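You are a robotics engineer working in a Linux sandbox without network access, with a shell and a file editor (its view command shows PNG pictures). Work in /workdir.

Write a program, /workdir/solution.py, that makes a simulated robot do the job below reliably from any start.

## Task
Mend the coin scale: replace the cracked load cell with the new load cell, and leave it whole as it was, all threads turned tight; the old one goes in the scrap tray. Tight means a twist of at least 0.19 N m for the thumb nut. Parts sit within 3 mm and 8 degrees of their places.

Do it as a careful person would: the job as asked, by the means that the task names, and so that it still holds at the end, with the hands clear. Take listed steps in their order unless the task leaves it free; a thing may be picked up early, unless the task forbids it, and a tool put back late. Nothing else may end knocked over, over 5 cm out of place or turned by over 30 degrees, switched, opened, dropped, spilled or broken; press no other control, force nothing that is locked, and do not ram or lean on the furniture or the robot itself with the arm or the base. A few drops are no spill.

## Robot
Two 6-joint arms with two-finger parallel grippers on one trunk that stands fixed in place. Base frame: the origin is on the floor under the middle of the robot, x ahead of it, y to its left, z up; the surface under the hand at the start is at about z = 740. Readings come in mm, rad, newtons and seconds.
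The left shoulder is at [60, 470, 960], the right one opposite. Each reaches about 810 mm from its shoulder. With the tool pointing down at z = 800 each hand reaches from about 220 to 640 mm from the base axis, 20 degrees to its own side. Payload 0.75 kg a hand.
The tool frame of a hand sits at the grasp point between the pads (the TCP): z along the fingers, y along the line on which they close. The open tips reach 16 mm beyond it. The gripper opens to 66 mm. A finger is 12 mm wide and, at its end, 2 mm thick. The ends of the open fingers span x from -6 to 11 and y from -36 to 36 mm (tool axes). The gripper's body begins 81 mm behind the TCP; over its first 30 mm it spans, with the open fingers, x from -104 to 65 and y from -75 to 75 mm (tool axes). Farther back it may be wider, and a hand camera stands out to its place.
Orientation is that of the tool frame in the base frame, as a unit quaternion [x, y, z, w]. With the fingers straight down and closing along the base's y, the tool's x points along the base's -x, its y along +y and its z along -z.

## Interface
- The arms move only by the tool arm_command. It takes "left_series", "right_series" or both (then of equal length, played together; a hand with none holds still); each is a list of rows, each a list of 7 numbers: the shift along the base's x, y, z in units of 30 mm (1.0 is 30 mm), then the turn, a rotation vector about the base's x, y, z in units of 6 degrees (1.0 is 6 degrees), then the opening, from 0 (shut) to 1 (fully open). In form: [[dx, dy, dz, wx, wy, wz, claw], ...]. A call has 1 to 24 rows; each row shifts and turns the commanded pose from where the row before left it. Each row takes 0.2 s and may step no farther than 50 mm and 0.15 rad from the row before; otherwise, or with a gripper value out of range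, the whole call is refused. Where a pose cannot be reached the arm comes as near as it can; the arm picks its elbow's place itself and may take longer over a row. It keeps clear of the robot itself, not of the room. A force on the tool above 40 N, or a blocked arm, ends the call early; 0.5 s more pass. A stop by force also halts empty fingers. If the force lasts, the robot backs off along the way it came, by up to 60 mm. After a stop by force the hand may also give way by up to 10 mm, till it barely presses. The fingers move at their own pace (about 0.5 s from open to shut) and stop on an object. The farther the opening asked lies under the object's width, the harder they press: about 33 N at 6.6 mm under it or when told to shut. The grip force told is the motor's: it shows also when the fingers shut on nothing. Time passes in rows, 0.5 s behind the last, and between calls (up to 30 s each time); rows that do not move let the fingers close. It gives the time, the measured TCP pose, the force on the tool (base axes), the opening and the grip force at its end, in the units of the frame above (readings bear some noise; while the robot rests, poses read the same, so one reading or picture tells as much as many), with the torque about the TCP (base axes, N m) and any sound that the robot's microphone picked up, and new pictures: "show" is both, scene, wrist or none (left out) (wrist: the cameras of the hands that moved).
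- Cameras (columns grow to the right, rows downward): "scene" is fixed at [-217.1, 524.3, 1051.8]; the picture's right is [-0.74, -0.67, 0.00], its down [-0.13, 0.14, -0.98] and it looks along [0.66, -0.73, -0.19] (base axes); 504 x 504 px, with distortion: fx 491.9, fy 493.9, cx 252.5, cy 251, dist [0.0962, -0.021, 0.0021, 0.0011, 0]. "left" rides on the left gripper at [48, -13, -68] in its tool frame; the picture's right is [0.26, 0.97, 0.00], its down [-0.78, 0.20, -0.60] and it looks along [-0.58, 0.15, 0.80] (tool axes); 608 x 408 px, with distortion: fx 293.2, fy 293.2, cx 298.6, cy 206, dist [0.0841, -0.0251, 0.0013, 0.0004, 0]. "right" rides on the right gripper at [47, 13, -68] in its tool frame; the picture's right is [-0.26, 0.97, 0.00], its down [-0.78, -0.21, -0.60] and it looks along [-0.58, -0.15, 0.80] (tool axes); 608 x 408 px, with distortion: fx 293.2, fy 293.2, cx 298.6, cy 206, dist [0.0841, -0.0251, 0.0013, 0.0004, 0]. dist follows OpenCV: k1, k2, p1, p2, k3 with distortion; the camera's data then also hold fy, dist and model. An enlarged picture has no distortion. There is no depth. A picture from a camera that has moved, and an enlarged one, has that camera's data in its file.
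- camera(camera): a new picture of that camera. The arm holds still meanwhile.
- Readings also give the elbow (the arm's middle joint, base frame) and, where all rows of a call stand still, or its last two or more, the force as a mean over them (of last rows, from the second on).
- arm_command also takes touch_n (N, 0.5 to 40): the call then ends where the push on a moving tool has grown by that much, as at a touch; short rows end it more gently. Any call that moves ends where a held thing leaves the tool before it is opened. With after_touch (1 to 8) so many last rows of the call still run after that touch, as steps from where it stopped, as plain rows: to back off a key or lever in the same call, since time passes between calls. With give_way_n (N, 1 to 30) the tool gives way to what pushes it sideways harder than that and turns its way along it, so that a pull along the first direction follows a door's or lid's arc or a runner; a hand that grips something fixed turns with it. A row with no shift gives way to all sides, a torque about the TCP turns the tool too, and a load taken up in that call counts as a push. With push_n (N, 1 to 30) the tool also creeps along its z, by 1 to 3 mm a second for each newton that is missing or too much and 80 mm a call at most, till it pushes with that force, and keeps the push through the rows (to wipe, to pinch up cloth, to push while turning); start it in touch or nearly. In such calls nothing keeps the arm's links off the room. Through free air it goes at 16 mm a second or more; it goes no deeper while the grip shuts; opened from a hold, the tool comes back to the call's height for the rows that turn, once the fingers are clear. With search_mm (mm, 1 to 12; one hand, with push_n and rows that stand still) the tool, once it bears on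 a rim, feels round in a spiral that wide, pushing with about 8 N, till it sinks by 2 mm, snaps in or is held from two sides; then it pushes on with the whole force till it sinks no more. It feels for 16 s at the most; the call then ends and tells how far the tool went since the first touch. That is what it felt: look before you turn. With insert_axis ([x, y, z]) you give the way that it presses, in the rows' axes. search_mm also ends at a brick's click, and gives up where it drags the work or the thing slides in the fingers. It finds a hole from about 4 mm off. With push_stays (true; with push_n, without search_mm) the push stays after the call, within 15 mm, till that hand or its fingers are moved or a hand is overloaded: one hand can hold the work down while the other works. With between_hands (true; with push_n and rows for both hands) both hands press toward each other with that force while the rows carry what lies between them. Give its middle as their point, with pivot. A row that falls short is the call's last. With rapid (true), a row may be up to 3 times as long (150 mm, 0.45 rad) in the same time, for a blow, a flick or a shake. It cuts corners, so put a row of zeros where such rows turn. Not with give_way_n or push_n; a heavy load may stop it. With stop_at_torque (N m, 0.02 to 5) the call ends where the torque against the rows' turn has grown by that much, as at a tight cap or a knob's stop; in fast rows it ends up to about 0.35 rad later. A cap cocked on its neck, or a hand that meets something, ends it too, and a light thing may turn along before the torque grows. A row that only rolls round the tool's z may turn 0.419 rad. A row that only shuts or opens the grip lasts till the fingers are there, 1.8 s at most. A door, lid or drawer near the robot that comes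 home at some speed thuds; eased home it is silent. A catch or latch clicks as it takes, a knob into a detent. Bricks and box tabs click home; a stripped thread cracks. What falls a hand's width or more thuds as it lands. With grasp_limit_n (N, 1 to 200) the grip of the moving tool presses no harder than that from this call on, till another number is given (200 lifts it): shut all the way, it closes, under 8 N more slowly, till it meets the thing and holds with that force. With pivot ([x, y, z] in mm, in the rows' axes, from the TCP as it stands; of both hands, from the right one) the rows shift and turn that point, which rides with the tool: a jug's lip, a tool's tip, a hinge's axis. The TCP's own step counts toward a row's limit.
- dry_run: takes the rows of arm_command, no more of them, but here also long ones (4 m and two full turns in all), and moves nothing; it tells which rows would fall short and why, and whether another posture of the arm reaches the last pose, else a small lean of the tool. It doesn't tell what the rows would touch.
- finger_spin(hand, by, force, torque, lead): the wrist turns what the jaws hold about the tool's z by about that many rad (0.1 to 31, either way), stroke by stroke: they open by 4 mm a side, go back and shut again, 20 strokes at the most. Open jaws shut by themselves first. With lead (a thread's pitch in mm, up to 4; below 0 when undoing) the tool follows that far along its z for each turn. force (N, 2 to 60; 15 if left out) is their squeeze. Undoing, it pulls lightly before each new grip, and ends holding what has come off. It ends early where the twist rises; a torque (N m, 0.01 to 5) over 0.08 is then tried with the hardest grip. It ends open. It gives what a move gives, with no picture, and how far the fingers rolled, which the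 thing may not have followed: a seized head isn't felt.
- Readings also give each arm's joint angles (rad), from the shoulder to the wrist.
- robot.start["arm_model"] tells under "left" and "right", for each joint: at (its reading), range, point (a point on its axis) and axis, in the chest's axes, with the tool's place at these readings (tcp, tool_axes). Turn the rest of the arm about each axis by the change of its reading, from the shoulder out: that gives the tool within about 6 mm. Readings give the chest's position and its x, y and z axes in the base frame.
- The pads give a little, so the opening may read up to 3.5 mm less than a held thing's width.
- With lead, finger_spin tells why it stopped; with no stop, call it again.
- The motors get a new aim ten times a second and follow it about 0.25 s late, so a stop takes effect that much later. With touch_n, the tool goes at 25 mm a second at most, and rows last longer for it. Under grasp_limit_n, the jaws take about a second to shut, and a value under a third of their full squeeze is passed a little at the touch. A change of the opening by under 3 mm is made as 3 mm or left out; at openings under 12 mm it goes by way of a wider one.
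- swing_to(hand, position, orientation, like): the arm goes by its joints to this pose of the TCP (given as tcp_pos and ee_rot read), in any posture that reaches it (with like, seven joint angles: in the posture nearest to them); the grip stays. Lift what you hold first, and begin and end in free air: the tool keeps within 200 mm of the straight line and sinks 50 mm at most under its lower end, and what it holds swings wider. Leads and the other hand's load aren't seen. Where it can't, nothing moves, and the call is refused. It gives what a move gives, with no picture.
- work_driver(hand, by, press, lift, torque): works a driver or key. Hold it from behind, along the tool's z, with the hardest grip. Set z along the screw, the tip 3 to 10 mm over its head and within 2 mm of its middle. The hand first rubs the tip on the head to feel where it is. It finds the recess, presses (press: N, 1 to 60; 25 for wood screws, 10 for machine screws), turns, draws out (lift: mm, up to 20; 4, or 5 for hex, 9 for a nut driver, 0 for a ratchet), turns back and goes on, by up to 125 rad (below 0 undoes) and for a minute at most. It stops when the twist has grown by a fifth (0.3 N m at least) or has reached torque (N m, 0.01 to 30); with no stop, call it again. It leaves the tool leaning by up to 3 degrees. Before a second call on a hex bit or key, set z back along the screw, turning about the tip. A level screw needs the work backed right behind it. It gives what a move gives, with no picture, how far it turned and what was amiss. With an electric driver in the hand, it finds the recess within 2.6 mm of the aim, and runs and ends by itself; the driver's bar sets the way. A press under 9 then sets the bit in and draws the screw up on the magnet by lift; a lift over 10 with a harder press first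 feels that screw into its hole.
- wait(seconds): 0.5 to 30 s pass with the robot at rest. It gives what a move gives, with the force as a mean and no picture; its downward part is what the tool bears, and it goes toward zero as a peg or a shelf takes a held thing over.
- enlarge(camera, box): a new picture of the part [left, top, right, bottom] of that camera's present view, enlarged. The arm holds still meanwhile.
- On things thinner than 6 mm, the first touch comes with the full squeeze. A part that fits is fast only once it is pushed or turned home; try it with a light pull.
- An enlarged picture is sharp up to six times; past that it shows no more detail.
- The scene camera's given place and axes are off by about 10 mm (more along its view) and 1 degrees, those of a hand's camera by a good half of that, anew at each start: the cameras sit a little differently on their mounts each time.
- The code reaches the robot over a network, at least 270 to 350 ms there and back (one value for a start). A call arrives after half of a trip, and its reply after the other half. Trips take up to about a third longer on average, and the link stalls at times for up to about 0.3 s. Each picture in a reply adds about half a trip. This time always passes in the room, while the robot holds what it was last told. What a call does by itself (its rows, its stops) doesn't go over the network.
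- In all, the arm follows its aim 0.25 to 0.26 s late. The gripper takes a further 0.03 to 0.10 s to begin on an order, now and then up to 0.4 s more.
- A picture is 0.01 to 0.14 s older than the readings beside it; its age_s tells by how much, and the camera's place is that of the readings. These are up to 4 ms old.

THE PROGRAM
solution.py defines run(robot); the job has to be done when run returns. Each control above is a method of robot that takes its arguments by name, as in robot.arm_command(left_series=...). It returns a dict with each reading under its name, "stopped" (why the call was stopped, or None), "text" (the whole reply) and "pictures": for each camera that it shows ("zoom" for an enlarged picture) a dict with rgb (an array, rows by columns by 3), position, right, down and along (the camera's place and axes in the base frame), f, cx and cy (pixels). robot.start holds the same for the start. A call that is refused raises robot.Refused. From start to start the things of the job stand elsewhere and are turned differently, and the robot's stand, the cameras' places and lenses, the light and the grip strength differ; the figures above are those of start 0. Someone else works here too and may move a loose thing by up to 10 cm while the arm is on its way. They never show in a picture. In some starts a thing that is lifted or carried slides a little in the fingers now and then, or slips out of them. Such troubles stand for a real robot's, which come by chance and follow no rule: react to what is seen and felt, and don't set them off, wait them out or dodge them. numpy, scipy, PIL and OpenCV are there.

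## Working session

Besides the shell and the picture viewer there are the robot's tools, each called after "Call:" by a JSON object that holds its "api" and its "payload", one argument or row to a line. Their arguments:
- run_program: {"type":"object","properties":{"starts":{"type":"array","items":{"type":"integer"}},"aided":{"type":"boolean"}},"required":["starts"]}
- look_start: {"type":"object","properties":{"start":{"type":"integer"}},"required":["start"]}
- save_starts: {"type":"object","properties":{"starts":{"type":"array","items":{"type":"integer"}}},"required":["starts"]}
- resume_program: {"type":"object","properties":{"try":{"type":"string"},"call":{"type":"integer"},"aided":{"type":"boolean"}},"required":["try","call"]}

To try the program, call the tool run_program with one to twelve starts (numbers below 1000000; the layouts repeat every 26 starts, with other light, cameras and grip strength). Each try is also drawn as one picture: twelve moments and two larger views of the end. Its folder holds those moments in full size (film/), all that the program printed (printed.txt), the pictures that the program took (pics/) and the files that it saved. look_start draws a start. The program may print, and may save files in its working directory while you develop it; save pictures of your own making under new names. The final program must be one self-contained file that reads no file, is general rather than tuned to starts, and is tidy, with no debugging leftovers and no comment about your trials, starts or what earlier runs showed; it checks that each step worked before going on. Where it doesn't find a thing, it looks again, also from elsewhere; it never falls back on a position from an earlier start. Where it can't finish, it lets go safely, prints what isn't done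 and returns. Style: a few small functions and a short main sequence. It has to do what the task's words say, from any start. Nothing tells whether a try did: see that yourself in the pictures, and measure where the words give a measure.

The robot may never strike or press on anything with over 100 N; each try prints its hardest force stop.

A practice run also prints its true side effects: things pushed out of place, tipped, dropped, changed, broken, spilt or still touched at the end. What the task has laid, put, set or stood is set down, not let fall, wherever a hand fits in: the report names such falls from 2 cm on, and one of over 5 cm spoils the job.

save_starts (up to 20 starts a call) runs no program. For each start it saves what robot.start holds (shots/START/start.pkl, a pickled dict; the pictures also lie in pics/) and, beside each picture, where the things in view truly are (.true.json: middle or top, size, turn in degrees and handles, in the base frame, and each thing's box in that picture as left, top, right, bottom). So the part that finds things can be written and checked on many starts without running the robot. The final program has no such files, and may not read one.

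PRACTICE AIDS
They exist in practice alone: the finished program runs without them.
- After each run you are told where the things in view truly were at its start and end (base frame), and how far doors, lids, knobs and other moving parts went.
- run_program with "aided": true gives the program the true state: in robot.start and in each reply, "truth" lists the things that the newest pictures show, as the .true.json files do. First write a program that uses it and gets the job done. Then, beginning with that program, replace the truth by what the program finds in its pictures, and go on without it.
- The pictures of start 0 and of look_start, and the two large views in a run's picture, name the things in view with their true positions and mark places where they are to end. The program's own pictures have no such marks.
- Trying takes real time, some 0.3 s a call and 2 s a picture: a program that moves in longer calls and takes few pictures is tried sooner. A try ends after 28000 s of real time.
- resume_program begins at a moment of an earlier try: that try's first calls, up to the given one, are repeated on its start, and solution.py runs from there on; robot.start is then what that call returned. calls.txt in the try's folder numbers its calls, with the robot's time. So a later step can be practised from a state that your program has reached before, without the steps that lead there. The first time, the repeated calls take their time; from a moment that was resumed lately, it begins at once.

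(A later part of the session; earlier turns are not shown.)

```bash
cd /workdir; cat src/60_skills.py
```

```text
# ---------------------------------------------------------------- planning a grip and a way

LEANS, STEEP = (0, 8, -8, 16, -16, 24, -24, 30, -30), (35, -35, 40, -40, 45, -45, 50, -50, 55, -55)


def obstacles(bench, but=()):
    return [(BASE, SAME)] + [(t.shape, t.pose) for t in bench.lying(but)]


def clashes(bench, arm, T, width, but=()):
    """Whether the hand at this pose would touch the board, a thing, the robot's stand or what stands behind."""
    near = [(shape, P) for shape, P in obstacles(bench, but) if norm(gap(P, T)[:2]) < 260]
    for part, margin in ((fingers(min(width, 66)), 1.5), (PALM, 6)):
        points = carry(T, part.points)
        x, _, z = carry(inv(arm.base), points).T
        if points[:, 2].min() < 0 or BEHIND.holds(points, 0) or ((x < 200) & (z < 850)).any():
            return True
        for shape, P in near:
            if shape.holds(carry(inv(P), points), margin) or part.holds(carry(inv(T) @ P, shape.points), margin):
                return True
    return False


def grip_on(thing, yaw, y, lean, rest=SAME):
    """The tool's pose in the thing's axes, when that lies in one of its rests."""
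    T, spot = upright(0, 0, 0, yaw, lean), carry(rest @ thing.middle, (0, y, 0))
    low = thing.low if tilt_of(rest) < 45 else max(1.5, spot[2] - 6)
    return inv(rest) @ at(*(spot - carry(T, (0, 0, 12)))[:2], low - carry(T, FINGER[:2])[:, 2].min()) @ T


def grips_on(thing, start, leans):
    """The (cost, grip) that suit a thing as it lies at start."""
    rest = max(thing.resting(UPRIGHT + TOPPLED + ON_END), key=lambda T: T[2, :3] @ start[2, :3])
    for lean, (cost, yaw, y), turn in product(leans, thing.holds, (0, 90) if abs(rest[2, 1]) > 0.5 else (0,)):
        grip = grip_on(thing, yaw + turn, y, lean, rest)
        if thing.face(grip[:3, 1]) @ grip[:3, 1] > 0.99:
            T = start @ grip
            yield cost + (180 - tilt_of(T)) / 10 + 5 * abs(T[2, 1]), grip


def grip_cost(bench, arm, thing, grip, place):
    """What it costs to hold the thing at a place, and above it; inf where the arm cannot."""
    T = place @ grip
    if T[2, 2] > -0.55 or abs(T[2, 1]) > 0.6:
        return np.inf
    strain = arm.strain(raised(T, min(45, max(20, 88 - place[2, 3]))))
    return strain if strain < np.inf and not clashes(bench, arm, T, thing.across(grip) + 14, [thing]) else np.inf


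def best_place(bench, arm, thing, grip, places, limit=np.inf):
    """The cheapest (cost, pose) of the places, given alike, for this grip; its cost has to stay under limit."""
    best = np.inf, None
    for extra, place in sorted(places, key=lambda p: p[0]):
        if extra >= min(limit, best[0]):
            break
        best = min(best, (extra + grip_cost(bench, arm, thing, grip, place), place), key=lambda p: p[0])
    return best


def plan(bench, thing, start, places, leans=LEANS):
    """The best (cost, arm, grip, place) to take a thing from start to one of the places."""
    best, least = (np.inf, None, None, None), min((cost for cost, _ in places), default=np.inf)
    for (cost, grip), arm in product(grips_on(thing, start, leans), bench.arms):
        if cost + least < best[0]:
            cost += grip_cost(bench, arm, thing, grip, start)
        if cost + least < best[0]:
            extra, place = best_place(bench, arm, thing, grip, places, best[0] - cost)
            best = min(best, (cost + extra, arm, grip, place), key=lambda p: p[0])
    return best


def free_places(bench, thing, yaws, turns=UPRIGHT):
    """The poses on the board, after these turns, that leave room for the thing and the fingers."""
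    free, places = bench.free.astype(np.uint8), []
    for shape, P in obstacles(bench, [thing]):
        cv2.fillConvexPoly(free, cv2.convexHull(bench.cells(carry(P, shape.points))[:, ::-1].copy()), 0)
    for T in (at(yaw=yaw) @ rest for yaw, rest in product(yaws, thing.resting(turns))):
        half = np.abs(carry(T, thing.shape.points)[:, :2]).max(0)
        size = 2 * ((half + np.where(half < 29, 20, 10)) // 4).astype(int) + 1
        room = cv2.erode(free, np.ones(size, np.uint8), borderType=cv2.BORDER_CONSTANT, borderValue=0) > 0
        places += [at(*point) @ T for point in bench.CELLS[::2, ::2][room[::2, ::2]]]
    return places


def off_middle(bench, place):
    """How far a place is from the stretch before the scale where the hands pass things on; 1 at its rim."""
    x, y, _ = place[:3, 3] - (-135, bench.arms[0].base[1, 3], 0)
    return max(abs(x) / 70, abs(y) / 160)


def parking(bench, thing, yaws, turns=UPRIGHT):
    """Free places with their cost: best close by, and out of the way."""
    return [(norm(place[:2, 3]) / 200 + 4 * (off_middle(bench, place) < 1), place)
            for place in free_places(bench, thing, yaws, turns)]


def halfway(bench, thing, turns):
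    """A few free places in the stretch where the hands pass things on."""
    return [place for yaw, turn in product(range(0, 360, 30), turns) for place in sorted(
        free_places(bench, thing, [yaw], [turn]), key=lambda T: off_middle(bench, T))[:160:20 * len(turns)]]


def route(bench, thing, places):
    """A plan for the whole way, else for a part after which another grip goes on; and whether it is whole.

    A toppled thing is stood on its end, and from there laid down upright."""
    cost, *whole = plan(bench, thing, thing.pose, places)
    if cost < 7:
        return *whole, True
    for turns, leans in ((UPRIGHT, LEANS), (ON_END, STEEP), (ON_END, LEANS), (TOPPLED, STEEP)):
        places = [(plan(bench, thing, place, places, leans)[0], place) for place in halfway(bench, thing, turns)]
        detour, *part = plan(bench, thing, thing.pose, places, LEANS + STEEP)
        if min(cost, detour) < np.inf:
            return (*whole, True) if cost < detour + 2 else (*part, False)
    raise Trouble(f'neither hand can move the {thing.name}')


def lowest(bench, arm, T):
    """The height of the lowest point of the hand and its load, at the tool pose T."""
    return carry(T, np.vstack([FINGER[:2], PALM.points] + [carry(t.pose, t.shape.points) for t in bench.load(arm)]))[:, 2].min()


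def check_grip(arm, thing):
    if abs(arm.width - thing.width + 0.6) > 2.5:
        thing.lose('is not in the fingers')


def go(bench, arm, *goals, **options):
    """A move that has to run to its end, with the load still in the hand."""
    stop = arm.move(*goals, **options)
    for thing in bench.load(arm):
        check_grip(arm, thing)
    if stop:
        raise Trouble(f'the {arm.name} hand was stopped on its way')


def travel(bench, arm, goal):
    """Go up, across and down to a pose, clear of all that lies along the way."""
    for other in bench.arms:
        if other is not arm:
            rest(other)
    start = arm.now
    if norm(gap(start, goal)[:2]) < 15 and norm(gap(start, goal)[3:]) < 10:
        return go(bench, arm, goal)
    points = np.vstack([carry(P, shape.points) for shape, P in obstacles(bench)])
    apart = norm(points[:, None, :2] - np.linspace(start[:2, 3], goal[:2, 3], 20), axis=2).min(1)
    span = 150 if min(tilt_of(start), tilt_of(goal)) < 146 else 90 if bench.load(arm) else 50
    ceiling = max(38, (points[:, 2] - 0.5 * (apart - span).clip(0)).max()) + 12
    stops = [raised(T, max(0, ceiling - lowest(bench, arm, T))) for T in (start, goal)]
    dip = ceiling - min(lowest(bench, arm, arm.placed(q)) for q in arm.line(*stops))
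    stops = [raised(T, dip * (dip > 3)) for T in stops]
    go(bench, arm, *[T for T in stops if min(norm(gap(T, start)), norm(gap(T, goal))) > 1], goal)


# ---------------------------------------------------------------- taking and setting down

def above(thing, T, clearance):
    """The tool's pose T, drawn up along the pads till the fingertips are that far above the thing."""
    up, P = UP - T[2, 1] * T[:3, 1], thing.pose @ thing.middle
    rise = P[2, 3] + np.abs(P[2, :3]) @ thing.size / 2 + clearance - carry(T, FINGER[:2])[:, 2].min()
    return pose(up * rise / up[2]) @ T


def reach_for(bench, arm, thing, grip, spot):
    """Bring the open fingers round a thing, which spot finds anew in each picture."""
    thing.width = thing.across(grip)
    arm.opening = min(66, thing.width + 14)
    travel(bench, arm, above(thing, thing.pose @ grip, 16))
    for clearance in (5, None):
        spot(bench.look(arm))
        goal = above(thing, thing.pose @ grip, clearance) if clearance else thing.pose @ grip
        go(bench, arm, goal, pace=12)
        arm.trim(goal, 1.5 if clearance else 1.2, 3 if clearance else 1.5)


def check_hold(bench, arm, thing):
    """See how the thing sits in the fingers now; gives the picture."""
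    check_grip(arm, thing)
    photo = bench.look(arm)
    if not bench.spot(arm, photo, thing, thing.squared(), HELD, 12):
        bench.spot(arm, photo, thing, thing.squared(), SLID, 50)
    return photo


def lift(bench, arm, thing):
    """Draw the gripped thing straight up, off whatever it sits on."""
    check_grip(arm, thing)
    thing.pose, thing.holder, thing.seated = inv(arm.now) @ thing.pose, arm, False
    thing.pose = thing.squared()
    go(bench, arm, raised(arm.now, thing.depth + 12), pace=6, free=False)
    check_hold(bench, arm, thing)


def take(bench, arm, thing, grip):
    reach_for(bench, arm, thing, grip, lambda photo: thing.seated or bench.spot_lying(arm, photo, thing))
    arm.open(0)
    lift(bench, arm, thing)


def release(bench, arm, thing):
    """Let go and back off; gives a picture from there."""
    check_grip(arm, thing)
    thing.pose, thing.holder = arm.now @ thing.pose, None
    arm.move(above(thing, arm.now, 14), pace=15, opening=thing.width + 12)
    return bench.look(arm)


def hover(bench, arm, thing, place, height):
    travel(bench, arm, raised(place, height) @ inv(thing.pose))
    return check_hold(bench, arm, thing)


def lower(bench, arm, thing, place):
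    arm.move(raised(place, 8) @ inv(thing.pose), raised(place, -2.5) @ inv(thing.pose), pace=12, free=False)
    bench.spot_lying(arm, release(bench, arm, thing), thing)


def set_down(bench, arm, thing, place):
    hover(bench, arm, thing, place, 42)
    if bench.free[tuple(bench.cells(carry(place, thing.shape.points)).T)].mean() < 0.8:
        raise Trouble(f'the place for the {thing.name} is taken')
    lower(bench, arm, thing, place)


def park(bench, arm, thing, yaws=(0, 180, 90, -90)):
    """Set a held thing down on a free place, upright where the grip allows."""
    for turns in (UPRIGHT, ON_END, TOPPLED):
        place = best_place(bench, arm, thing, inv(thing.pose), parking(bench, thing, yaws, turns))[1]
        if place is not None:
            return set_down(bench, arm, thing, place)
    raise Trouble(f'there is no room for the {thing.name}')


def lay_in_tray(bench, arm, thing, place):
    within = inv(levelled(bench.tray.pose)) @ place
    bench.spot_lying(arm, hover(bench, arm, thing, place, 42), bench.tray)
    place = levelled(bench.tray.pose) @ within
    go(bench, arm, raised(place, 42) @ inv(thing.pose))
    lower(bench, arm, thing, place)


def bring(bench, thing, places, put=set_down):
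    """Take a thing to the best of the places, in several goes where one grip does not do."""
    for _ in range(5):
        arm, grip, place, whole = route(bench, thing, places)
        take(bench, arm, thing, grip)
        if whole:
            return put(bench, arm, thing, place)
        set_down(bench, arm, thing, place)
    raise Trouble(f'the {thing.name} did not get to its place')


# ---------------------------------------------------------------- looking for a lost thing

def look_round(bench, x, y, height, count):
    """Pictures of a spot on the board from several sides, by the arm that gets round it best."""
    poses = [at(x, y, 0, yaw) @ upright(-0.4 * height, 0, height, 0, -10) for yaw in range(0, 360, 30)]
    arm, poses = max(((arm, [T for T in poses if arm.strain(T) < 3 and not clashes(bench, arm, T, 66)])
                      for arm in bench.arms), key=lambda choice: len(choice[1]))
    sights = []
    for T in poses[::max(1, -(-len(poses) // count))]:
        arm.opening = 66
        travel(bench, arm, T)
        sights.append(bench.sight(arm))
    return sights


def search(bench, thing):
    """Look for a lost thing round the place where it was, then all over the board, and again from close by."""
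    turns = UPRIGHT if thing is bench.tray else UPRIGHT + TOPPLED + ON_END
    for x, y in [thing.pose[:2, 3], *product((-130, 0), (0, 140, -140, 280, -280))]:
        sights = look_round(bench, x, y, 150, 3)
        if discover(thing, sights, turns):
            x, y, z = carry(thing.pose, thing.middle[:3, 3])
            if discover(thing, look_round(bench, x, y, max(z + 75, thing.size[1]), 3) or sights, turns):
                thing.lost = False
                return
    raise Trouble(f'the {thing.name} is nowhere to be seen')


# ---------------------------------------------------------------- fitting a thing on its pins, studs or peg

def height_over(bench, arm, thing, seat):
    check_hold(bench, arm, thing)
    return gap(seat, arm.now @ thing.pose)[2]


def align(bench, arm, thing, seat):
    """Bring a held thing just above the start of its way down onto its seat."""
    go(bench, arm, raised(seat, thing.depth + 4) @ inv(thing.pose), pace=6)
    for _ in range(4):
        check_hold(bench, arm, thing)
        if arm.trim(raised(seat, thing.depth + 4) @ inv(thing.pose), 0.6):
            return


def engage(bench, arm, thing, seat):
    """Press the thing lightly on, and rub it round where it does not drop in; tells whether it has."""
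    start = arm.now
    down = height_over(bench, arm, thing, seat) - thing.depth + 5
    arm.press(raised(start, -down * t) for t in (0.3, 0.6, 0.8, 1))
    for radius in (2, 4):
        if height_over(bench, arm, thing, seat) < thing.depth - 1.7:
            return True
        spiral = [at(r * np.cos(a), r * np.sin(a), -down) @ start
                  for r, a in zip(np.r_[np.linspace(radius / 2, radius, 15), 0], np.arange(16) * 0.85)]
        arm.press(spiral)
    return height_over(bench, arm, thing, seat) < thing.depth - 1.7


def push_home(bench, arm, thing, seat):
    """Slide the thing the rest of its way down; tells whether it got there."""
    for _ in range(2):
        arm.move(raised(arm.now, -gap(seat, arm.now @ thing.pose)[2] - 3), pace=4, free=False)
        if height_over(bench, arm, thing, seat) < 1:
            return True
    return False


def insert(bench, arm, thing, seat):
    hover(bench, arm, thing, seat, thing.depth + 14)
    for _ in range(4):
        align(bench, arm, thing, seat)
        if engage(bench, arm, thing, seat) and (thing.shape is NUT or push_home(bench, arm, thing, seat)):
            return
        bench.jolt(0.5)
        go(bench, arm, raised(arm.now, thing.depth + 12 - gap(seat, arm.now @ thing.pose)[2]), pace=6, free=False)
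        check_hold(bench, arm, thing)
    raise Trouble(f'the {thing.name} did not go onto its seat')


def sits(thing):
    return norm(gap(thing.seat, thing.pose) / [2.5, 2.5, 2, 4, 4, 4]) < 1


def seat_on(bench, arm, thing, seat):
    insert(bench, arm, thing, seat)
    if not bench.spot(arm, release(bench, arm, thing), thing, seat, SEATED) or not sits(thing):
        thing.lose('does not sit right')
```

```bash
cd /workdir; cat src/70_nuts.py src/80_main.py
```

```text
# ---------------------------------------------------------------- turning the nuts

SNUG, TIGHT = 0.15, 0.3


class Spinner:
    """Turns a nut on its stud, stroke by stroke, with the arm and the lean that allow the longest strokes."""

    def __init__(self, bench, nut):
        self.bench, self.nut, self.yaw, best = bench, nut, None, -np.inf
        for lean, arm in product((0, 8, 14, 20, 26), bench.arms):
            grip = grip_on(nut, 0, 0, lean)
            if best < 330 - 3 * lean:
                fine = ''.join('01'[int(grip_cost(bench, arm, nut, grip, nut.seat @ at(yaw=yaw)) < 2.5)]
                               for yaw in range(0, 360, 10)) * 2
                run = max(fine.split('0'), key=len)
                span = min(10 * len(run) - 10, 320)
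                if span >= 40 and span - 3 * lean > best:
                    best, self.arm, self.grip, self.span, self.lean = span - 3 * lean, arm, grip, span, lean
                    self.middle = 10 * fine.index(run) + 5 * len(run) - 5
        if best == -np.inf:
            raise Trouble('neither hand can turn the thumb nut')

    @property
    def height(self):
        return self.nut.pose[2, 3] - self.nut.seat[2, 3]

    def hand(self, yaw):
        return self.nut.seat @ at(0, 0, self.height, yaw) @ self.grip

    def swing(self, angle, step, down=0, **options):
        """Turn the hand about the stud, in steps of that many degrees; gives the reason for a stop."""
        arm, path = self.arm, [self.arm.q]
        off = gap(self.hand(self.yaw), arm.now)[2]
        for t in np.linspace(0, 1, int(abs(angle) / step) + 2)[1:]:
            goal = raised(self.hand(self.yaw + t * angle), off - down * min(1, 4 * t))
            path.append(arm.solve(goal, path[-1], WHOLE if self.lean else FINE))
        stop = arm.follow(path[1:], free=bool(options.get('opening')), **options)
        done = norm(np.array(path) - arm.q, axis=1).argmin() / (len(path) - 1)
        self.yaw += done * angle
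        self.yaw += yaw_of(arm.now @ inv(self.hand(self.yaw)))
        self.bench.jolt(0.4)
        return stop

    def spot(self, photo):
        """See how high the nut stands over its seat; tells whether it is on its stud."""
        if not self.bench.spot(self.arm, photo, self.nut, self.nut.pose, ON_STUD):
            return False
        self.nut.pose = raised(self.nut.seat, self.height)
        return True

    def measure(self, photo):
        if not self.spot(photo):
            self.nut.lose('is not on its stud')

    def regrip(self, start):
        """Bring the open fingers round the nut, at the yaw where a stroke starts."""
        if self.yaw is None:
            self.nut.pose, self.nut.seated = raised(self.nut.seat, self.height), False
            reach_for(self.bench, self.arm, self.nut, at(yaw=start) @ self.grip, self.measure)
        else:
            self.swing(start - self.yaw, 12 if self.lean else 24, opening=self.nut.width + 12)
            self.measure(self.bench.look(self.arm))
            self.arm.trim(self.hand(start), 1.3, 1.8)
        self.yaw = start

    def stroke(self, angle, step, down, torque):
        """Grip the nut and turn it clockwise; tells whether it stopped the hand with that torque."""
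        self.arm.open(0)
        check_grip(self.arm, self.nut)
        return 'torque' in (self.swing(-angle, step, down, stop_at_torque=torque) or '')

    def leave(self):
        self.arm.move(above(self.nut, self.arm.now, 10), pace=12, opening=self.nut.width + 12)
        self.measure(self.bench.look(self.arm))
        self.yaw = None

    def undo(self):
        """Turn the nut off its thread and lift it off the stud."""
        turns = self.height / PITCH
        for _ in range(4 + 3600 // self.span):
            self.regrip(self.middle - self.span / 2)
            if turns < THREAD - 0.5:
                turns = np.clip(turns, self.height / PITCH - 0.7, self.height / PITCH + 0.7)
            end = self.yaw + min(self.span, 360 * (THREAD + 0.6 - turns))
            turns += (end - self.yaw) / 360
            if self.height < 0.5:
                self.swing(30, 5, opening=0)
            self.swing(end - self.yaw, 9 if self.lean else 24, 1.5 * (turns > THREAD - 0.5),
                       opening=0 if self.arm.opening else None)
            check_grip(self.arm, self.nut)
            if turns > THREAD - 0.4 and (not self.spot(self.bench.look(self.arm)) or turns > THREAD + 0.5
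                                         or self.height > THREAD + 1.3):
                self.nut.pose = self.nut.pose @ at(yaw=self.yaw)
                return lift(self.bench, self.arm, self.nut)
        raise Trouble('the thumb nut did not come undone')

    def put_on(self):
        """Fetch the nut, set it on its stud and start it on the thread with the same grip."""
        bench, arm, nut = self.bench, self.arm, self.nut
        start = self.middle + self.span / 2
        places = [(abs(turn) / 200, at(*nut.pose[:3, 3], start - turn)) for turn in range(-40, 320, 20)]
        place = best_place(bench, arm, nut, self.grip, places)[1]
        if place is None or tilt_of(nut.pose) > 10:
            place = best_place(bench, arm, nut, self.grip, parking(bench, nut, [self.middle]))[1]
            bring(bench, nut, [(0, place)] if place is not None else [])
            return self.put_on()
        nut.pose = place
        take(bench, arm, nut, self.grip)
        insert(bench, arm, nut, nut.seat @ at(0, 0, THREAD, start))
        nut.pose, nut.holder, self.yaw = raised(nut.seat, THREAD), None, start
        self.swing(-self.span, 8, 3)

    def run_down(self):
        """Turn the nut down till it is just short of the plate, which one nut alone would tip."""
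        for _ in range(4 + 3600 // self.span):
            self.regrip(self.middle + self.span / 2)
            left = 360 * (self.height - 0.25) / PITCH
            if left < 70 or self.stroke(min(left, self.span), 9 if self.lean or left < 540 else 24,
                                        2.5 if self.height > THREAD - 1 else 1, TIGHT) and left < 540:
                return self.leave()
        raise Trouble('the thumb nut did not run down its thread')

    def tighten(self, torque):
        """Turn the nut till it stops the hand with that torque; gives how far it went."""
        angle = min(self.span, 110)
        for turned in range(0, 900, angle):
            self.regrip(self.middle + angle / 2)
            if self.stroke(angle, 5, 0.5, torque):
                turned += self.middle + angle / 2 - self.yaw
                self.leave()
                return turned
        raise Trouble('the thumb nut did not get tight')
# ---------------------------------------------------------------- the steps of the job

def on_stud(nut):
    return norm(gap(nut.seat, nut.pose)[:2]) < 3 and nut.pose[2, 3] < STUD_TOP and tilt_of(nut.pose) < 15


def put_aside(bench, thing):
    bring(bench, thing, parking(bench, thing, [yaw_of(thing.seat)]))


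def unscrew(bench, nut):
    if not on_stud(nut):
        return put_aside(bench, nut)
    spinner = Spinner(bench, nut)
    spinner.undo()
    park(bench, spinner.arm, nut, spinner.middle + np.array([0, -60, 60]))


def in_tray(bench, cell):
    x, y, z = np.abs(carry(inv(levelled(bench.tray.pose)) @ cell.pose, CELL.corners[0])).max(0)
    return x < 50 and y < 95 and z < 42


def scrap(bench, cell):
    if not in_tray(bench, cell):
        bring(bench, cell, [(0, levelled(bench.tray.pose) @ IN_TRAY @ at(yaw=yaw) @ rest)
                            for yaw, rest in product((0, 180), cell.resting(UPRIGHT + TOPPLED))], lay_in_tray)
    if not in_tray(bench, cell):
        raise Trouble(f'the {cell.name} does not lie in the tray')


def refit(bench, thing, on=None, offset=SAME):
    """Fit a thing on its seat, which may lie on another thing."""
    thing.seat = on.pose @ offset if on else thing.seat
    if not sits(thing):
        bring(bench, thing, [(0, thing.seat)], seat_on)
    thing.seated = True


def screw_on(bench, nut):
    spinner = Spinner(bench, nut)
    if not on_stud(nut):
        spinner.put_on()
    spinner.run_down()


def tighten(bench, *nuts):
    """Tighten the nuts in turn, till one stays put after the other's turn."""
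    spinners = [Spinner(bench, nut) for nut in nuts]
    spinners[0].tighten(SNUG)
    for count in range(1, 7):
        if spinners[count % 2].tighten(TIGHT) < 15 and count > 1:
            break
    if count == 6 or any(abs(spinner.height) > 1.5 for spinner in spinners):
        raise Trouble('the thumb nuts do not sit tight on the plate')
    for nut in nuts:
        nut.seated = True


def lift_off(arm):
    """Open the fingers a little and draw them up."""
    arm.move(raised(arm.now, 30), pace=15, opening=arm.width + 10)


def attempt(bench, step, *things):
    """Do a step; after a trouble, empty the hands, find what is lost and do it again."""
    for count in range(8):
        try:
            for arm in bench.arms if count else ():
                for thing in bench.load(arm):
                    park(bench, arm, thing)
                if arm.now[2, 3] < 130:
                    lift_off(arm)
            for thing in bench.things:
                if thing.lost:
                    search(bench, thing)
            return step(bench, *things)
        except Trouble as trouble:
            print(f'Trouble: {trouble}.')
    raise Trouble('a step keeps failing')


def withdraw(bench):
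    """Set down whatever is still held, and take the hands clear."""
    for arm in bench.arms:
        if bench.load(arm):
            arm.move(raised(arm.now, -lowest(bench, arm, arm.now)), pace=5, touch_n=8)
            lift_off(arm)
        rest(arm)


def run(robot):
    bench = Bench(robot)
    near, far = bench.nuts
    steps = [('take off the scoop', put_aside, bench.scoop), ('take off the carrier', put_aside, bench.carrier),
             ('undo one nut', unscrew, near), ('undo the other nut', unscrew, far),
             ('take off the plate', put_aside, bench.plate), ('scrap the cracked cell', scrap, bench.old),
             ('fit the new cell', refit, bench.new), ('fit the plate', refit, bench.plate),
             ('screw on one nut', screw_on, far), ('screw on the other nut', screw_on, near),
             ('tighten the nuts', tighten, near, far), ('fit the carrier', refit, bench.carrier, bench.new, ON_CELL),
             ('fit the scoop', refit, bench.scoop, bench.carrier, ON_CARRIER)]
    try:
        survey(bench)
        while steps:
            attempt(bench, *steps[0][1:])
            del steps[0]
    except (Trouble, robot.Refused) as trouble:
        print(f'Stopped: {trouble}. Not done:', ', '.join(step[0] for step in steps))
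    withdraw(bench)
```

```bash
cd /workdir; cat src/10_geometry.py src/20_models.py
```

```text
import copy
from functools import lru_cache
from itertools import product

import cv2
import numpy as np
from scipy.spatial import ConvexHull
from scipy.spatial.transform import Rotation

inv, norm, SAME = np.linalg.inv, np.linalg.norm, np.eye(4)


# ---------------------------------------------------------------- poses (4 x 4; mm, degrees)

def pose(shift=(0, 0, 0), turn=(0, 0, 0)):
    T = np.eye(4)
    T[:3, :3], T[:3, 3] = cv2.Rodrigues(np.radians(np.array(turn, float)))[0], shift
    return T


def at(x=0, y=0, z=0, yaw=0):
    return pose((x, y, z), (0, 0, yaw))


def turn_of(T):
    return Rotation.from_matrix(T[:3, :3]).as_rotvec(degrees=True)


def six(T):
    return np.r_[T[:3, 3], turn_of(T)]


def gap(A, B):
    """The shift and turn, in the outer axes, that take pose A to pose B."""
    return np.r_[B[:3, 3] - A[:3, 3], turn_of(B @ inv(A))]


def nudged(T, step):
    """The pose T after a shift, and a turn about its own origin, both in the outer axes."""
    return pose(T[:3, 3] + step[:3], step[3:]) @ pose(-T[:3, 3]) @ T


def carry(T, points):
    return np.asarray(points, float) @ T[:3, :3].T + T[:3, 3]


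def raised(T, height):
    return at(z=height) @ T


def yaw_of(T):
    return np.degrees(np.arctan2(T[1, 0] - T[0, 1], T[0, 0] + T[1, 1]))


def levelled(T):
    return at(*T[:3, 3], yaw_of(T))


def tilt_of(T):
    return np.degrees(np.arccos(np.clip(T[2, 2], -1, 1)))


# ---------------------------------------------------------------- shapes

def ring(x, y, z, half_x, half_y, radius=0, steps=6):
    """The outline of a level rectangle with round corners."""
    points = []
    for k, (sx, sy) in enumerate([(1, 1), (-1, 1), (-1, -1), (1, -1)]):
        for a in (k + np.linspace(0, 1, steps + 1 if radius else 1)) * np.pi / 2:
            points.append((x + sx * (half_x - radius) + radius * np.cos(a),
                           y + sy * (half_y - radius) + radius * np.sin(a), z))
    return np.array(points)


def circle(x, y, z, radius):
    return ring(x, y, z, radius, radius, radius, 8 if radius > 6 else 4)


def block(x, y, half_x, half_y, bottom, top, radius=0):
    return np.vstack([ring(x, y, z, half_x, half_y, radius) for z in (bottom, top)])


def slab(x, y, half_x, half_y, bottom, top, radius):
    """A block with all its edges rounded."""
    rings = []
    for a in np.radians([0, 30, 60, 90]):
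        out, rise = radius * np.cos(a) + 0.05, radius * (1 - np.sin(a))
        rings += [ring(x, y, z, half_x - radius + out, half_y - radius + out, out, 3)
                  for z in (bottom + rise, top - rise)]
    return np.vstack(rings)


def post(x, y, radius, bottom, top):
    return np.vstack([circle(x, y, z, radius) for z in (bottom, top)])


def pin(x, y, radius, bottom, top):
    """A post with a round tip."""
    return np.vstack([post(x, y, radius, bottom, top - radius), circle(x, y, top - 0.4 * radius, 0.8 * radius),
                      circle(x, y, top, 0.3 * radius)])


class Shape:
    """Convex solids and outlines drawn on them, as the edge points that a camera can see."""

    def __init__(self, solids, outlines=(), spacing=2.0, above=-np.inf):
        self.corners, self.planes, edges = [np.array(s, float) for s in solids], [], []
        for points in self.corners:
            hull = ConvexHull(points)
            self.planes.append(np.unique(hull.equations.round(5), axis=0))
            for i, j in ((i, j) for i, near in enumerate(hull.neighbors) for j in near if i < j):
                n, m = hull.equations[[i, j], :3]
                if n @ m < 0.9995:
                    a, b = points[np.intersect1d(hull.simplices[i], hull.simplices[j])]
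                    edges.append((a, b, n, m, n @ m < 0.8))
        for line, n in outlines:
            edges += [(a, b, n, n, True) for a, b in zip(line, np.roll(line, 1, 0)) if norm(a - b) > 1e-6]
        rows = []
        for a, b, n, m, sharp in edges:
            count = int(np.ceil(norm(b - a) / spacing))
            rows += [np.r_[a + (b - a) * (k + 0.5) / count, (b - a) / count, n, m, sharp] for k in range(count)]
        rows = np.array([row for row in rows if row[2] > above])
        self.points, self.steps, self.sharp = rows[:, :3], rows[:, 3:6], rows[:, 12] > 0
        self.normals = rows[:, 6:12].reshape(-1, 2, 3)

    def hides(self, eye, points, margin=-0.25):
        """Which points lie behind the solids, grown by margin, as seen from eye."""
        hidden = np.zeros(len(points), bool)
        for planes in self.planes:
            start = planes[:, :3] @ eye + planes[:, 3] - margin
            slope = (points - eye) @ planes[:, :3].T
            cut = -start / np.where(np.abs(slope) < 1e-9, 1e-9, slope)
            enter = np.where(slope < 0, cut, 0).max(1).clip(0)
            hidden |= enter < np.where(slope >= 0, cut, 1).min(1).clip(None, 1)
        return hidden

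    def holds(self, points, margin):
        """Whether any of the points lies in the solids, grown by margin."""
        return any(((points @ planes[:, :3].T + planes[:, 3]).max(1) < margin).any() for planes in self.planes)

    def seen_from(self, eye):
        facing = np.einsum('ijk,ik->ij', self.normals, eye - self.points) > 0
        index = np.flatnonzero(np.where(self.sharp, facing.any(1), facing[:, 0] != facing[:, 1]))
        return index[~self.hides(eye, self.points[index])]


def joined(placed):
    """One shape out of several (shape, pose)."""
    whole = copy.copy(placed[0][0])
    whole.planes = [planes @ inv(T) for shape, T in placed for planes in shape.planes]
    whole.points = np.vstack([carry(T, shape.points) for shape, T in placed])
    whole.steps = np.vstack([shape.steps @ T[:3, :3].T for shape, T in placed])
    whole.normals = np.vstack([shape.normals @ T[:3, :3].T for shape, T in placed])
    whole.sharp = np.concatenate([shape.sharp for shape, _ in placed])
    return whole
# ---------------------------------------------------------------- the things, in their own axes
# The scale's axes start on the board under the middle of its base; y runs toward the clamp.

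UP, DOWN = np.array([0, 0, 1.0]), pose(turn=(0, 180, 0))
STUD_X, STUD_Y, STUD_TOP = 28, 72, 68
ON_PINS, ON_CELL, ON_CARRIER, IN_TRAY = at(0, 27, 28), at(0, -52, 22), at(z=11.9), at(z=4)
THREAD, PITCH = 6, 1

BASE = Shape([slab(0, 0, 68, 108.1, 3.3, 15.9, 3.8), slab(0, 71.9, 37.9, 21.9, 14, 28, 1.2),
              slab(-53.2, -33, 12.9, 64.9, 13, 24.6, 1.9), post(0, -25, 5.9, 15.9, 26.4)]
             + [block(s * 72.2, 0, 3.8, 64.5, 0, 4.4) for s in (-1, 1)]
             + [block(0, s * 112.4, 40.7, 3.6, 0, 4.4) for s in (-1, 1)]
             + [post(s * STUD_X, STUD_Y, 2.9, 28, STUD_TOP) for s in (-1, 1)]
             + [pin(0, STUD_Y + s * 12, 3, 28, 38) for s in (-1, 1)],
             [(ring(-53.2, -0.9, 24.9, 7.6, 24.9, 1.5), UP), (ring(0, STUD_Y, 28, 5.9, 5.9), UP)], above=5)
CELL = Shape([block(0, 0, 10.9, 64.85, 0, 22), block(0, -52, 5, 5, 22, 32.5)],
             [(circle(0, y, 22, 3.6), UP) for y in (33, 57)]
             + [(ring(0, 0, 22, 8, 15), UP), (ring(0, -30, 22, 9, 13), UP)])
LABELS = np.array([(x, y, 22) for x, y in product((-6, 0, 6), range(-41, -17, 3))]
                  + [(x, y, z) for x, y, z in product((-10.9, 10.9), range(-48, -26, 3), (5, 11, 17))])
PLATE = Shape([block(0, 0, 13.85, 38.85, 0.25, 8.7)],
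              [(circle(0, y, z, 4), n) for y in (-STUD_X, STUD_X) for z, n in ((8.7, UP), (0.25, -UP))])
NUT = Shape([post(0, 0, 12.9, 4.6, 12.3), post(0, 0, 6.8, 0, 4.6)],
            [(circle(0, 0, 12.3, 3.4), UP), (circle(0, 0, 0, 3.4), -UP)])
CARRIER = Shape([block(0, 0, 15, 29.95, 0, 18.6)], [(ring(0, 0, 0, 5.8, 5.8), -UP)])
SCOOP = Shape([np.vstack([block(0, 0, 28, 51.4, 12.9, 27.2, 10.3), ring(0, 0, 8.9, 26.1, 49.5, 8.4)]),
               block(0, 0, 16.5, 32.4, 0, 8.9)])
TRAY = Shape([block(0, 0, 50, 95, 0, 4)] + [block(s * 48.5, 0, 1.5, 90, 4, 30) for s in (-1, 1)]
             + [block(0, s * 93.5, 45, 1.5, 4, 30) for s in (-1, 1)], spacing=4)

FINGER = np.array([(-1.9, 0.25, 16.9), (8, 0.25, 16.9), (-1.9, 1.8, 16.9), (8, 1.8, 16.9),
                   (-20.6, 5.25, -36.3), (18.7, 5.25, -36.3), (-20.6, 24.6, -36.3), (18.7, 24.6, -36.3),
                   (-26, 7, -56), (26, 7, -51), (-26, 32, -56), (26, 32, -51)])
PALM = Shape([block(0, 0, 32, 75, -111, -78), block(-65, 0, 40, 35, -140, -81), block(50, 0, 16, 30, -90, -56)],
             spacing=8)
BEHIND = Shape([[(x, y, z) for x, z in ((110, -20), (310, 340), (500, 340), (500, -20)) for y in (-600, 600)]],
               spacing=200)


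@lru_cache(maxsize=None)
def fingers(width, corners=len(FINGER)):
    """Both fingers in the tool's axes; the first eight corners are the wedges that the camera sees."""
    return Shape([(FINGER[:corners] + [0, width / 2, 0]) * [1, side, 1] for side in (1, -1)], above=-31)
```

```bash
cd /workdir; cat src/50_bench.py
```

```text
# ---------------------------------------------------------------- what lies on the bench

# How far a fit may stray from what is expected (mm, degrees): in the tool's axes for a held thing, else level.
HELD, SLID = (2.5, 0.4, 2.5, 0.6, 2, 0.6), (10, 0.5, 10, 1, 15, 1)
ON_STUD, SEATED = (0.4, 0.4, 4, 0.5, 0.5, 0.1), (0.8, 0.8, 1.5, 0.7, 0.5, 1.2)
# The turns after which a thing rests on the board.
UPRIGHT, TOPPLED, ON_END = [(0, 0, 0)], [(0, 180, 0), (0, 90, 0), (0, -90, 0)], [(90, 0, 0), (-90, 0, 0)]
HALF_TURN = [(0, 0, 0), (0, 0, 180)]


class Thing:
    """A loose thing, long along its y; its pose is in the scale's axes, or in the tool's while an arm holds it.

    Its mark has its colour, and it looks the same after the turns in twins. It is gripped at one of its
    holds (cost, yaw, y) with the fingertips at the height low, and slides by depth onto its seat."""

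    def __init__(self, name, shape, size, colour, mark, twins, holds=(), low=0, depth=0, seat=SAME, seated=True):
        self.name, self.shape, self.size, self.colour, self.mark = name, shape, np.array(size), colour, mark
        self.holds, self.low, self.depth, self.width, self.holder = holds, low, depth, size[0], None
        self.seat, self.pose, self.seated, self.lost = seat, seat if seated else SAME, seated, not seated
        self.middle = at(z=size[2] / 2)
        self.twins = [self.middle @ pose(turn=turn) @ inv(self.middle) for turn in twins]

    def lose(self, why):
        self.pose = self.holder.now @ self.pose if self.holder else self.pose
        self.holder, self.seated, self.lost = None, False, True
        raise Trouble(f'the {self.name} {why}')

    def across(self, grip):
        return self.size[np.abs(grip[:3, 1]).argmax()]

    def resting(self, turns):
        """Its poses on the board after these turns."""
        return [at(z=np.abs(T[2, :3]) @ self.size / 2) @ T @ inv(self.middle) for T in (pose(turn=t) for t in turns)]

    def face(self, direction):
        """The normal of its face that is nearest to a direction, both in its own axes."""
        normal = direction * (np.abs(direction) == np.abs(direction).max())
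        normal = direction * [1, 1, 0] if self.shape is NUT and not normal[2] else normal
        return normal / norm(normal)

    def slant(self, axis):
        """The turn, in the outer axes, that would set one of its faces square to that axis."""
        turn = np.cross(self.pose[:3, :3] @ self.face(self.pose[axis, :3]), SAME[axis, :3])
        return np.degrees(turn) / np.sinc(norm(turn) / np.pi)

    def squared(self):
        """Its pose in the hand, put right so that it lies flat against both pads."""
        T = self.pose @ self.middle
        return nudged(T, np.r_[0, -T[1, 3], 0, self.slant(1)]) @ inv(self.middle)

    def looks_right(self, photo, T, blockers):
        """Whether its mark has its colour in the picture, as far as it shows and has no glare."""
        facing = ~self.shape.hides(inv(T)[:3, 3], self.mark)
        points = carry(T, self.mark[facing] if facing.sum() > 4 else self.mark)
        pixels = photo.project(points)
        u, v = pixels[photo.inside(pixels) & ~hidden(points, blockers)].round().astype(int).T
        return len(u) < 4 or (photo.colour(self.colour)[v, u] | (photo.rgb[v, u, 1] > 235)).mean() > 0.35


def upright(x, y, z, yaw=0, lean=0):
    """A tool pose whose camera looks along yaw, with the fingers leaning that way."""
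    return at(x, y, z, yaw) @ pose(turn=(0, -lean, 0)) @ DOWN


class Bench:
    CELLS = np.stack(np.meshgrid(np.arange(-188, 100, 4.0), np.arange(-368, 370, 4.0), [0], indexing='ij'), -1)[:, :, 0]

    def __init__(self, robot):
        self.arms = [Arm(robot, 'left'), Arm(robot, 'right')]
        self.free = np.zeros(self.CELLS.shape[:2], bool)
        cell = LABELS, UPRIGHT, [(0, -90, 22), (0.4, 90, 22), (0.7, -90, 8), (1.1, 90, 8)], 5, 10, ON_PINS
        self.old = Thing('cracked load cell', CELL, (22, 130, 22), 'red', *cell)
        self.new = Thing('new load cell', CELL, (22, 130, 22), 'green', *cell, False)
        self.plate = Thing('clamp plate', PLATE, (28, 78, 9), 'blue', ring(0, 0, 9, 10, 12, 8),
                           HALF_TURN + [(180, 0, 0), (0, 180, 0)], [(0, 90, 0), (0, -90, 0)], 2.5, 18, at(0, STUD_Y, 50, 90))
        self.nuts = [Thing('thumb nut', NUT, (26, 26, 12.3), 'brass', circle(0, 0, 12.4, 9), UPRIGHT,
                           [(0, a, 0) for a in range(0, 360, 30)], 3.5, 3, at(x, STUD_Y, 58.8)) for x in (-STUD_X, STUD_X)]
        self.carrier = Thing('scoop carrier', CARRIER, (30, 60, 18.6), 'black', ring(0, 0, 19, 10, 24, 9), HALF_TURN,
                             [(0, 90, 0), (0, -90, 0)], 5, 11, ON_PINS @ ON_CELL)
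        self.scoop = Thing('coin scoop', SCOOP, (56, 103, 27.2), 'grey', ring(0, 0, 24, 14, 30, 12), HALF_TURN,
                           [(0, 90, -20), (0, -90, 20)], 13, 8, self.carrier.seat @ ON_CARRIER)
        self.tray = Thing('scrap tray', TRAY, (100, 190, 30), 'red', ring(0, 0, 28, 36, 80, 30), HALF_TURN, seated=False)
        self.things = [self.old, self.new, self.plate, *self.nuts, self.carrier, self.scoop, self.tray]

    def cells(self, points):
        return ((points[:, :2] - self.CELLS[0, 0, :2]) / 4).round().astype(np.int32)

    def lying(self, but=()):
        return [t for t in self.things if not t.lost and not t.holder and t not in but]

    def load(self, arm):
        return [t for t in self.things if t.holder is arm]

    def blockers(self, arm, but=(), base=True):
        """What may hide things from this arm's camera, the fingers first."""
        view = arm.view
        return ([(fingers(round(arm.width)), arm.mount, 1.0)] + [(BASE, view, -1)] * base
                + [(t.shape, arm.mount @ t.pose, 1.5) for t in self.load(arm) if t not in but]
                + [(t.shape, view @ t.pose, 0.3) for t in self.lying(but)])

    def scale(self):
        return joined([(BASE, SAME)] + [(t.shape, t.pose) for t in self.things if t.seated])

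    def sight_scale(self, arm, photo, start=None):
        """Correct the arm's errors by the scale as the picture shows it."""
        lever, H = np.eye(6), arm.sensitivity()
        lever[:3, 3:] = -np.radians(skew(arm.now[:3, 3]))
        doubt = np.sqrt(np.diag(inv(lever) @ H @ arm.doubt @ H.T @ inv(lever).T))
        T, share, cover = find(photo, self.scale(), arm.view if start is None else start,
                               self.blockers(arm, [t for t in self.things if t.seated], False),
                               3 * doubt + [2, 2, 2, 0.5, 0.5, 0.5], 8 + 6 * norm(doubt[:3]))
        noise = 9 * lever @ cover @ lever.T + np.diag(np.square([0.1, 0.1, 0.1, 0.05, 0.05, 0.05]))
        return share > 0.5 and arm.learn(inv(T) @ arm.mount, noise)

    def jolt(self, by):
        """Allow for the board having been pushed by about that much."""
        for arm in self.arms:
            arm.doubt[[6, 7, 11], [6, 7, 11]] += np.square([by, by, by / 4])

    def chart(self, arm, photo):
        """Note which of the board's cells the picture shows bare."""
        points = carry(arm.view, self.CELLS.reshape(-1, 3))
        pixels = photo.project(points)
        index = np.flatnonzero(photo.inside(pixels) & (points[:, 2] > 0.4 * norm(points, axis=1)) & (points[:, 2] < 400))
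        u, v = pixels[index].round().astype(int).T
        shown = ~photo.cover(self.blockers(arm))[v, u]
        self.free.flat[index[shown]] = photo.colour('board')[v, u][shown]

    def look(self, arm):
        photo = arm.photo()
        self.sight_scale(arm, photo)
        self.chart(arm, photo)
        return photo

    def spot(self, arm, photo, thing, guess, spread, reach=0):
        """Fit a thing near its guessed pose; tells whether it is there."""
        view, frame = (arm.mount, SAME) if thing.holder else (arm.view, levelled(guess @ thing.middle))
        own, blockers = inv(frame) @ guess, self.blockers(arm, [thing])
        T, share, _ = find(photo, joined([(thing.shape, own)]), view @ frame, blockers, spread, reach)
        if share < 0.5 or not thing.looks_right(photo, T @ own, blockers):
            return False
        thing.pose = inv(view) @ T @ own
        return True

    def spot_lying(self, arm, photo, thing):
        """Fit a thing where it was last known to lie, level unless it leans; one that is not there is lost."""
        frame = levelled(thing.pose @ thing.middle)
        slant = thing.slant(2) @ frame[:3, :3]
        leans = np.abs(slant) > 2.5
        guess = frame @ pose(turn=slant * ~leans) @ inv(frame) @ thing.pose
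        if not self.spot(arm, photo, thing, guess, np.r_[8, 8, 2, 0.6 + 2.4 * leans[:2], 8], 30):
            thing.lose('is not where it was')

    def sight(self, arm):
        """A new picture, with what it takes to search it later."""
        return self.look(arm), self.blockers(arm), arm.view


def evidence(thing, P, sight):
    """How much a picture speaks for a thing being at the pose P: edges found count for it, missing ones against."""
    photo, blockers, view = sight
    T, share, _ = settle([(photo, thing.shape, blockers, SAME)], view @ P, view @ P, [0.7] * 6, (3, 2, 1.4, 1, 1))
    length = photo.outline(thing.shape, T, blockers)[3].sum() / photo.outline(thing.shape, T)[3].sum().clip(1)
    return (min(share, 1 if thing.looks_right(photo, T, blockers) else 0.3) - 0.45) * length


def discover(thing, sights, turns):
    """Search the pictures for a lost thing, resting after one of the turns; tells whether they agree on a pose."""
    views, poses = [(photo, thing.shape, blockers, view) for photo, blockers, view in sights], []
    rests = thing.resting(turns)
    for photo, blockers, view in sights:
        others = [b for b in blockers if b[0] is not BASE and (b[0] is not TRAY or thing.colour == 'red')]
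        pixels = blobs(photo.colour(thing.colour) & ~photo.cover(others), photo.project(carry(view @ thing.pose, [(0, 0, 0)])))
        spread = (20, 20, 5, 3, 1, 15) if len(rests) == 1 else [12] * 6
        fits = hunt(photo, view, thing.shape, thing.mark.mean(0), pixels, blockers, spread, rests)
        poses += [inv(view) @ T for T, share, _ in fits if share > 0.5 and thing.looks_right(photo, T, blockers)][:8]
    poses = [settle(views, P, P, spread, WIDE[1:-2])[0] for P in poses]
    merits = [sum(evidence(thing, P, sight) for sight in sights) for P in poses]
    if max(merits, default=0) < 0.2:
        return False
    P = poses[np.argmax(merits)]
    if thing.shape is NUT:
        P = P @ at(yaw=np.degrees(np.arctan2(-P[2, 0], P[2, 1])))
    thing.pose = min((P @ twin for twin in thing.twins), key=lambda T: tilt_of(T) + norm(gap(thing.pose, T)[3:]) / 4)
    return True


# ---------------------------------------------------------------- getting to know the bench

def rest(arm):
    """Take the hand up and out of the other one's way."""
    goal = arm.base @ upright(270, 450 * arm.side, 970, -30 * arm.side)
    if norm(gap(arm.now, goal)[:3]) > 60:
        arm.move(raised(arm.now, max(0, 130 - arm.now[2, 3])), goal, pace=40)


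def calibrate_camera(arm):
    """Find the camera's true place on the hand from the fingers in its pictures."""
    views = []
    for width in (15, 40, 66):
        arm.open(width)
        photo = arm.photo()
        views.append((photo, fingers(arm.width, 8), (), SAME))
    told, fits = inv(photo.told) @ arm.forward(arm.q)[0], []
    for depth in range(-24, 25, 6):
        T = at(z=depth) @ told
        shift = scan(*views[-1][:2], T, (), 60, 3)[1]
        T = pose(np.r_[shift * (97 + depth) / photo.focus, 0]) @ T
        fits.append(settle(views, T, told, (6, 6, 6, 0.5, 0.5, 0.5), WIDE))
    T, share, _ = max(fits, key=lambda fit: fit[1])
    if share > 0.5:
        arm.mount = T
    return share > 0.5


def find_scale(bench, arm):
    """Look for the scale by its blue plate, and move the arm's axes to it."""
    photo = arm.photo()
    blockers = [(fingers(66), arm.mount, 1.0)]
    pixels = blobs(photo.colour('blue') & ~photo.cover(blockers), photo.middle, 10)
    for T, share, _ in hunt(photo, arm.view, bench.scale(), np.array([0, STUD_Y, 57]), pixels, blockers,
                            (30, 30, 30, 6, 6, 10))[:1]:
        if share > 0.6:
            found = inv(arm.view) @ T
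            arm.base = inv(at(*found[:2, 3], 0, yaw_of(found))) @ arm.base
            return bench.sight_scale(arm, photo, T)
    return False


def get_bearings(bench, arm):
    calibrated = False
    for x, y, yaw in ((370, 120, -40), (390, 20, 0), (370, 200, -10), (400, 40, -70), (300, 100, -20)):
        arm.move(arm.base @ upright(x, y * arm.side, 970, yaw * arm.side, 5))
        calibrated = calibrated or calibrate_camera(arm)
        if calibrated and find_scale(bench, arm):
            return
    raise Trouble(f'the {arm.name} camera did not find the scale')


def viewpoints(arm):
    """Poses from which this arm's camera sees its side of the board."""
    poses = [upright(x, y * arm.side, z, yaw * arm.side, lean) for x, y, z, yaw, lean in (
        (-120, 20, 190, 0, -10), (-60, 90, 150, -60, 10), (10, 200, 180, -100, -10), (-30, 230, 220, -30, -10),
        (-140, 220, 230, 0, -10))]
    return [T for T in poses if arm.strain(T) < np.inf]


def survey(bench):
    """Let each arm learn its errors, chart the board, and look out for the new cell and the tray."""
    for arm in bench.arms:
        arm.base = at(z=-749)
        rest(arm)
    for arm in bench.arms[::-1]:
        get_bearings(bench, arm)
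        sights = []
        for T in viewpoints(arm):
            arm.move(T)
            sights.append(bench.sight(arm))
        rest(arm)
        for thing in (bench.new, bench.tray):
            thing.lost = thing.lost and not discover(thing, sights, UPRIGHT)
```

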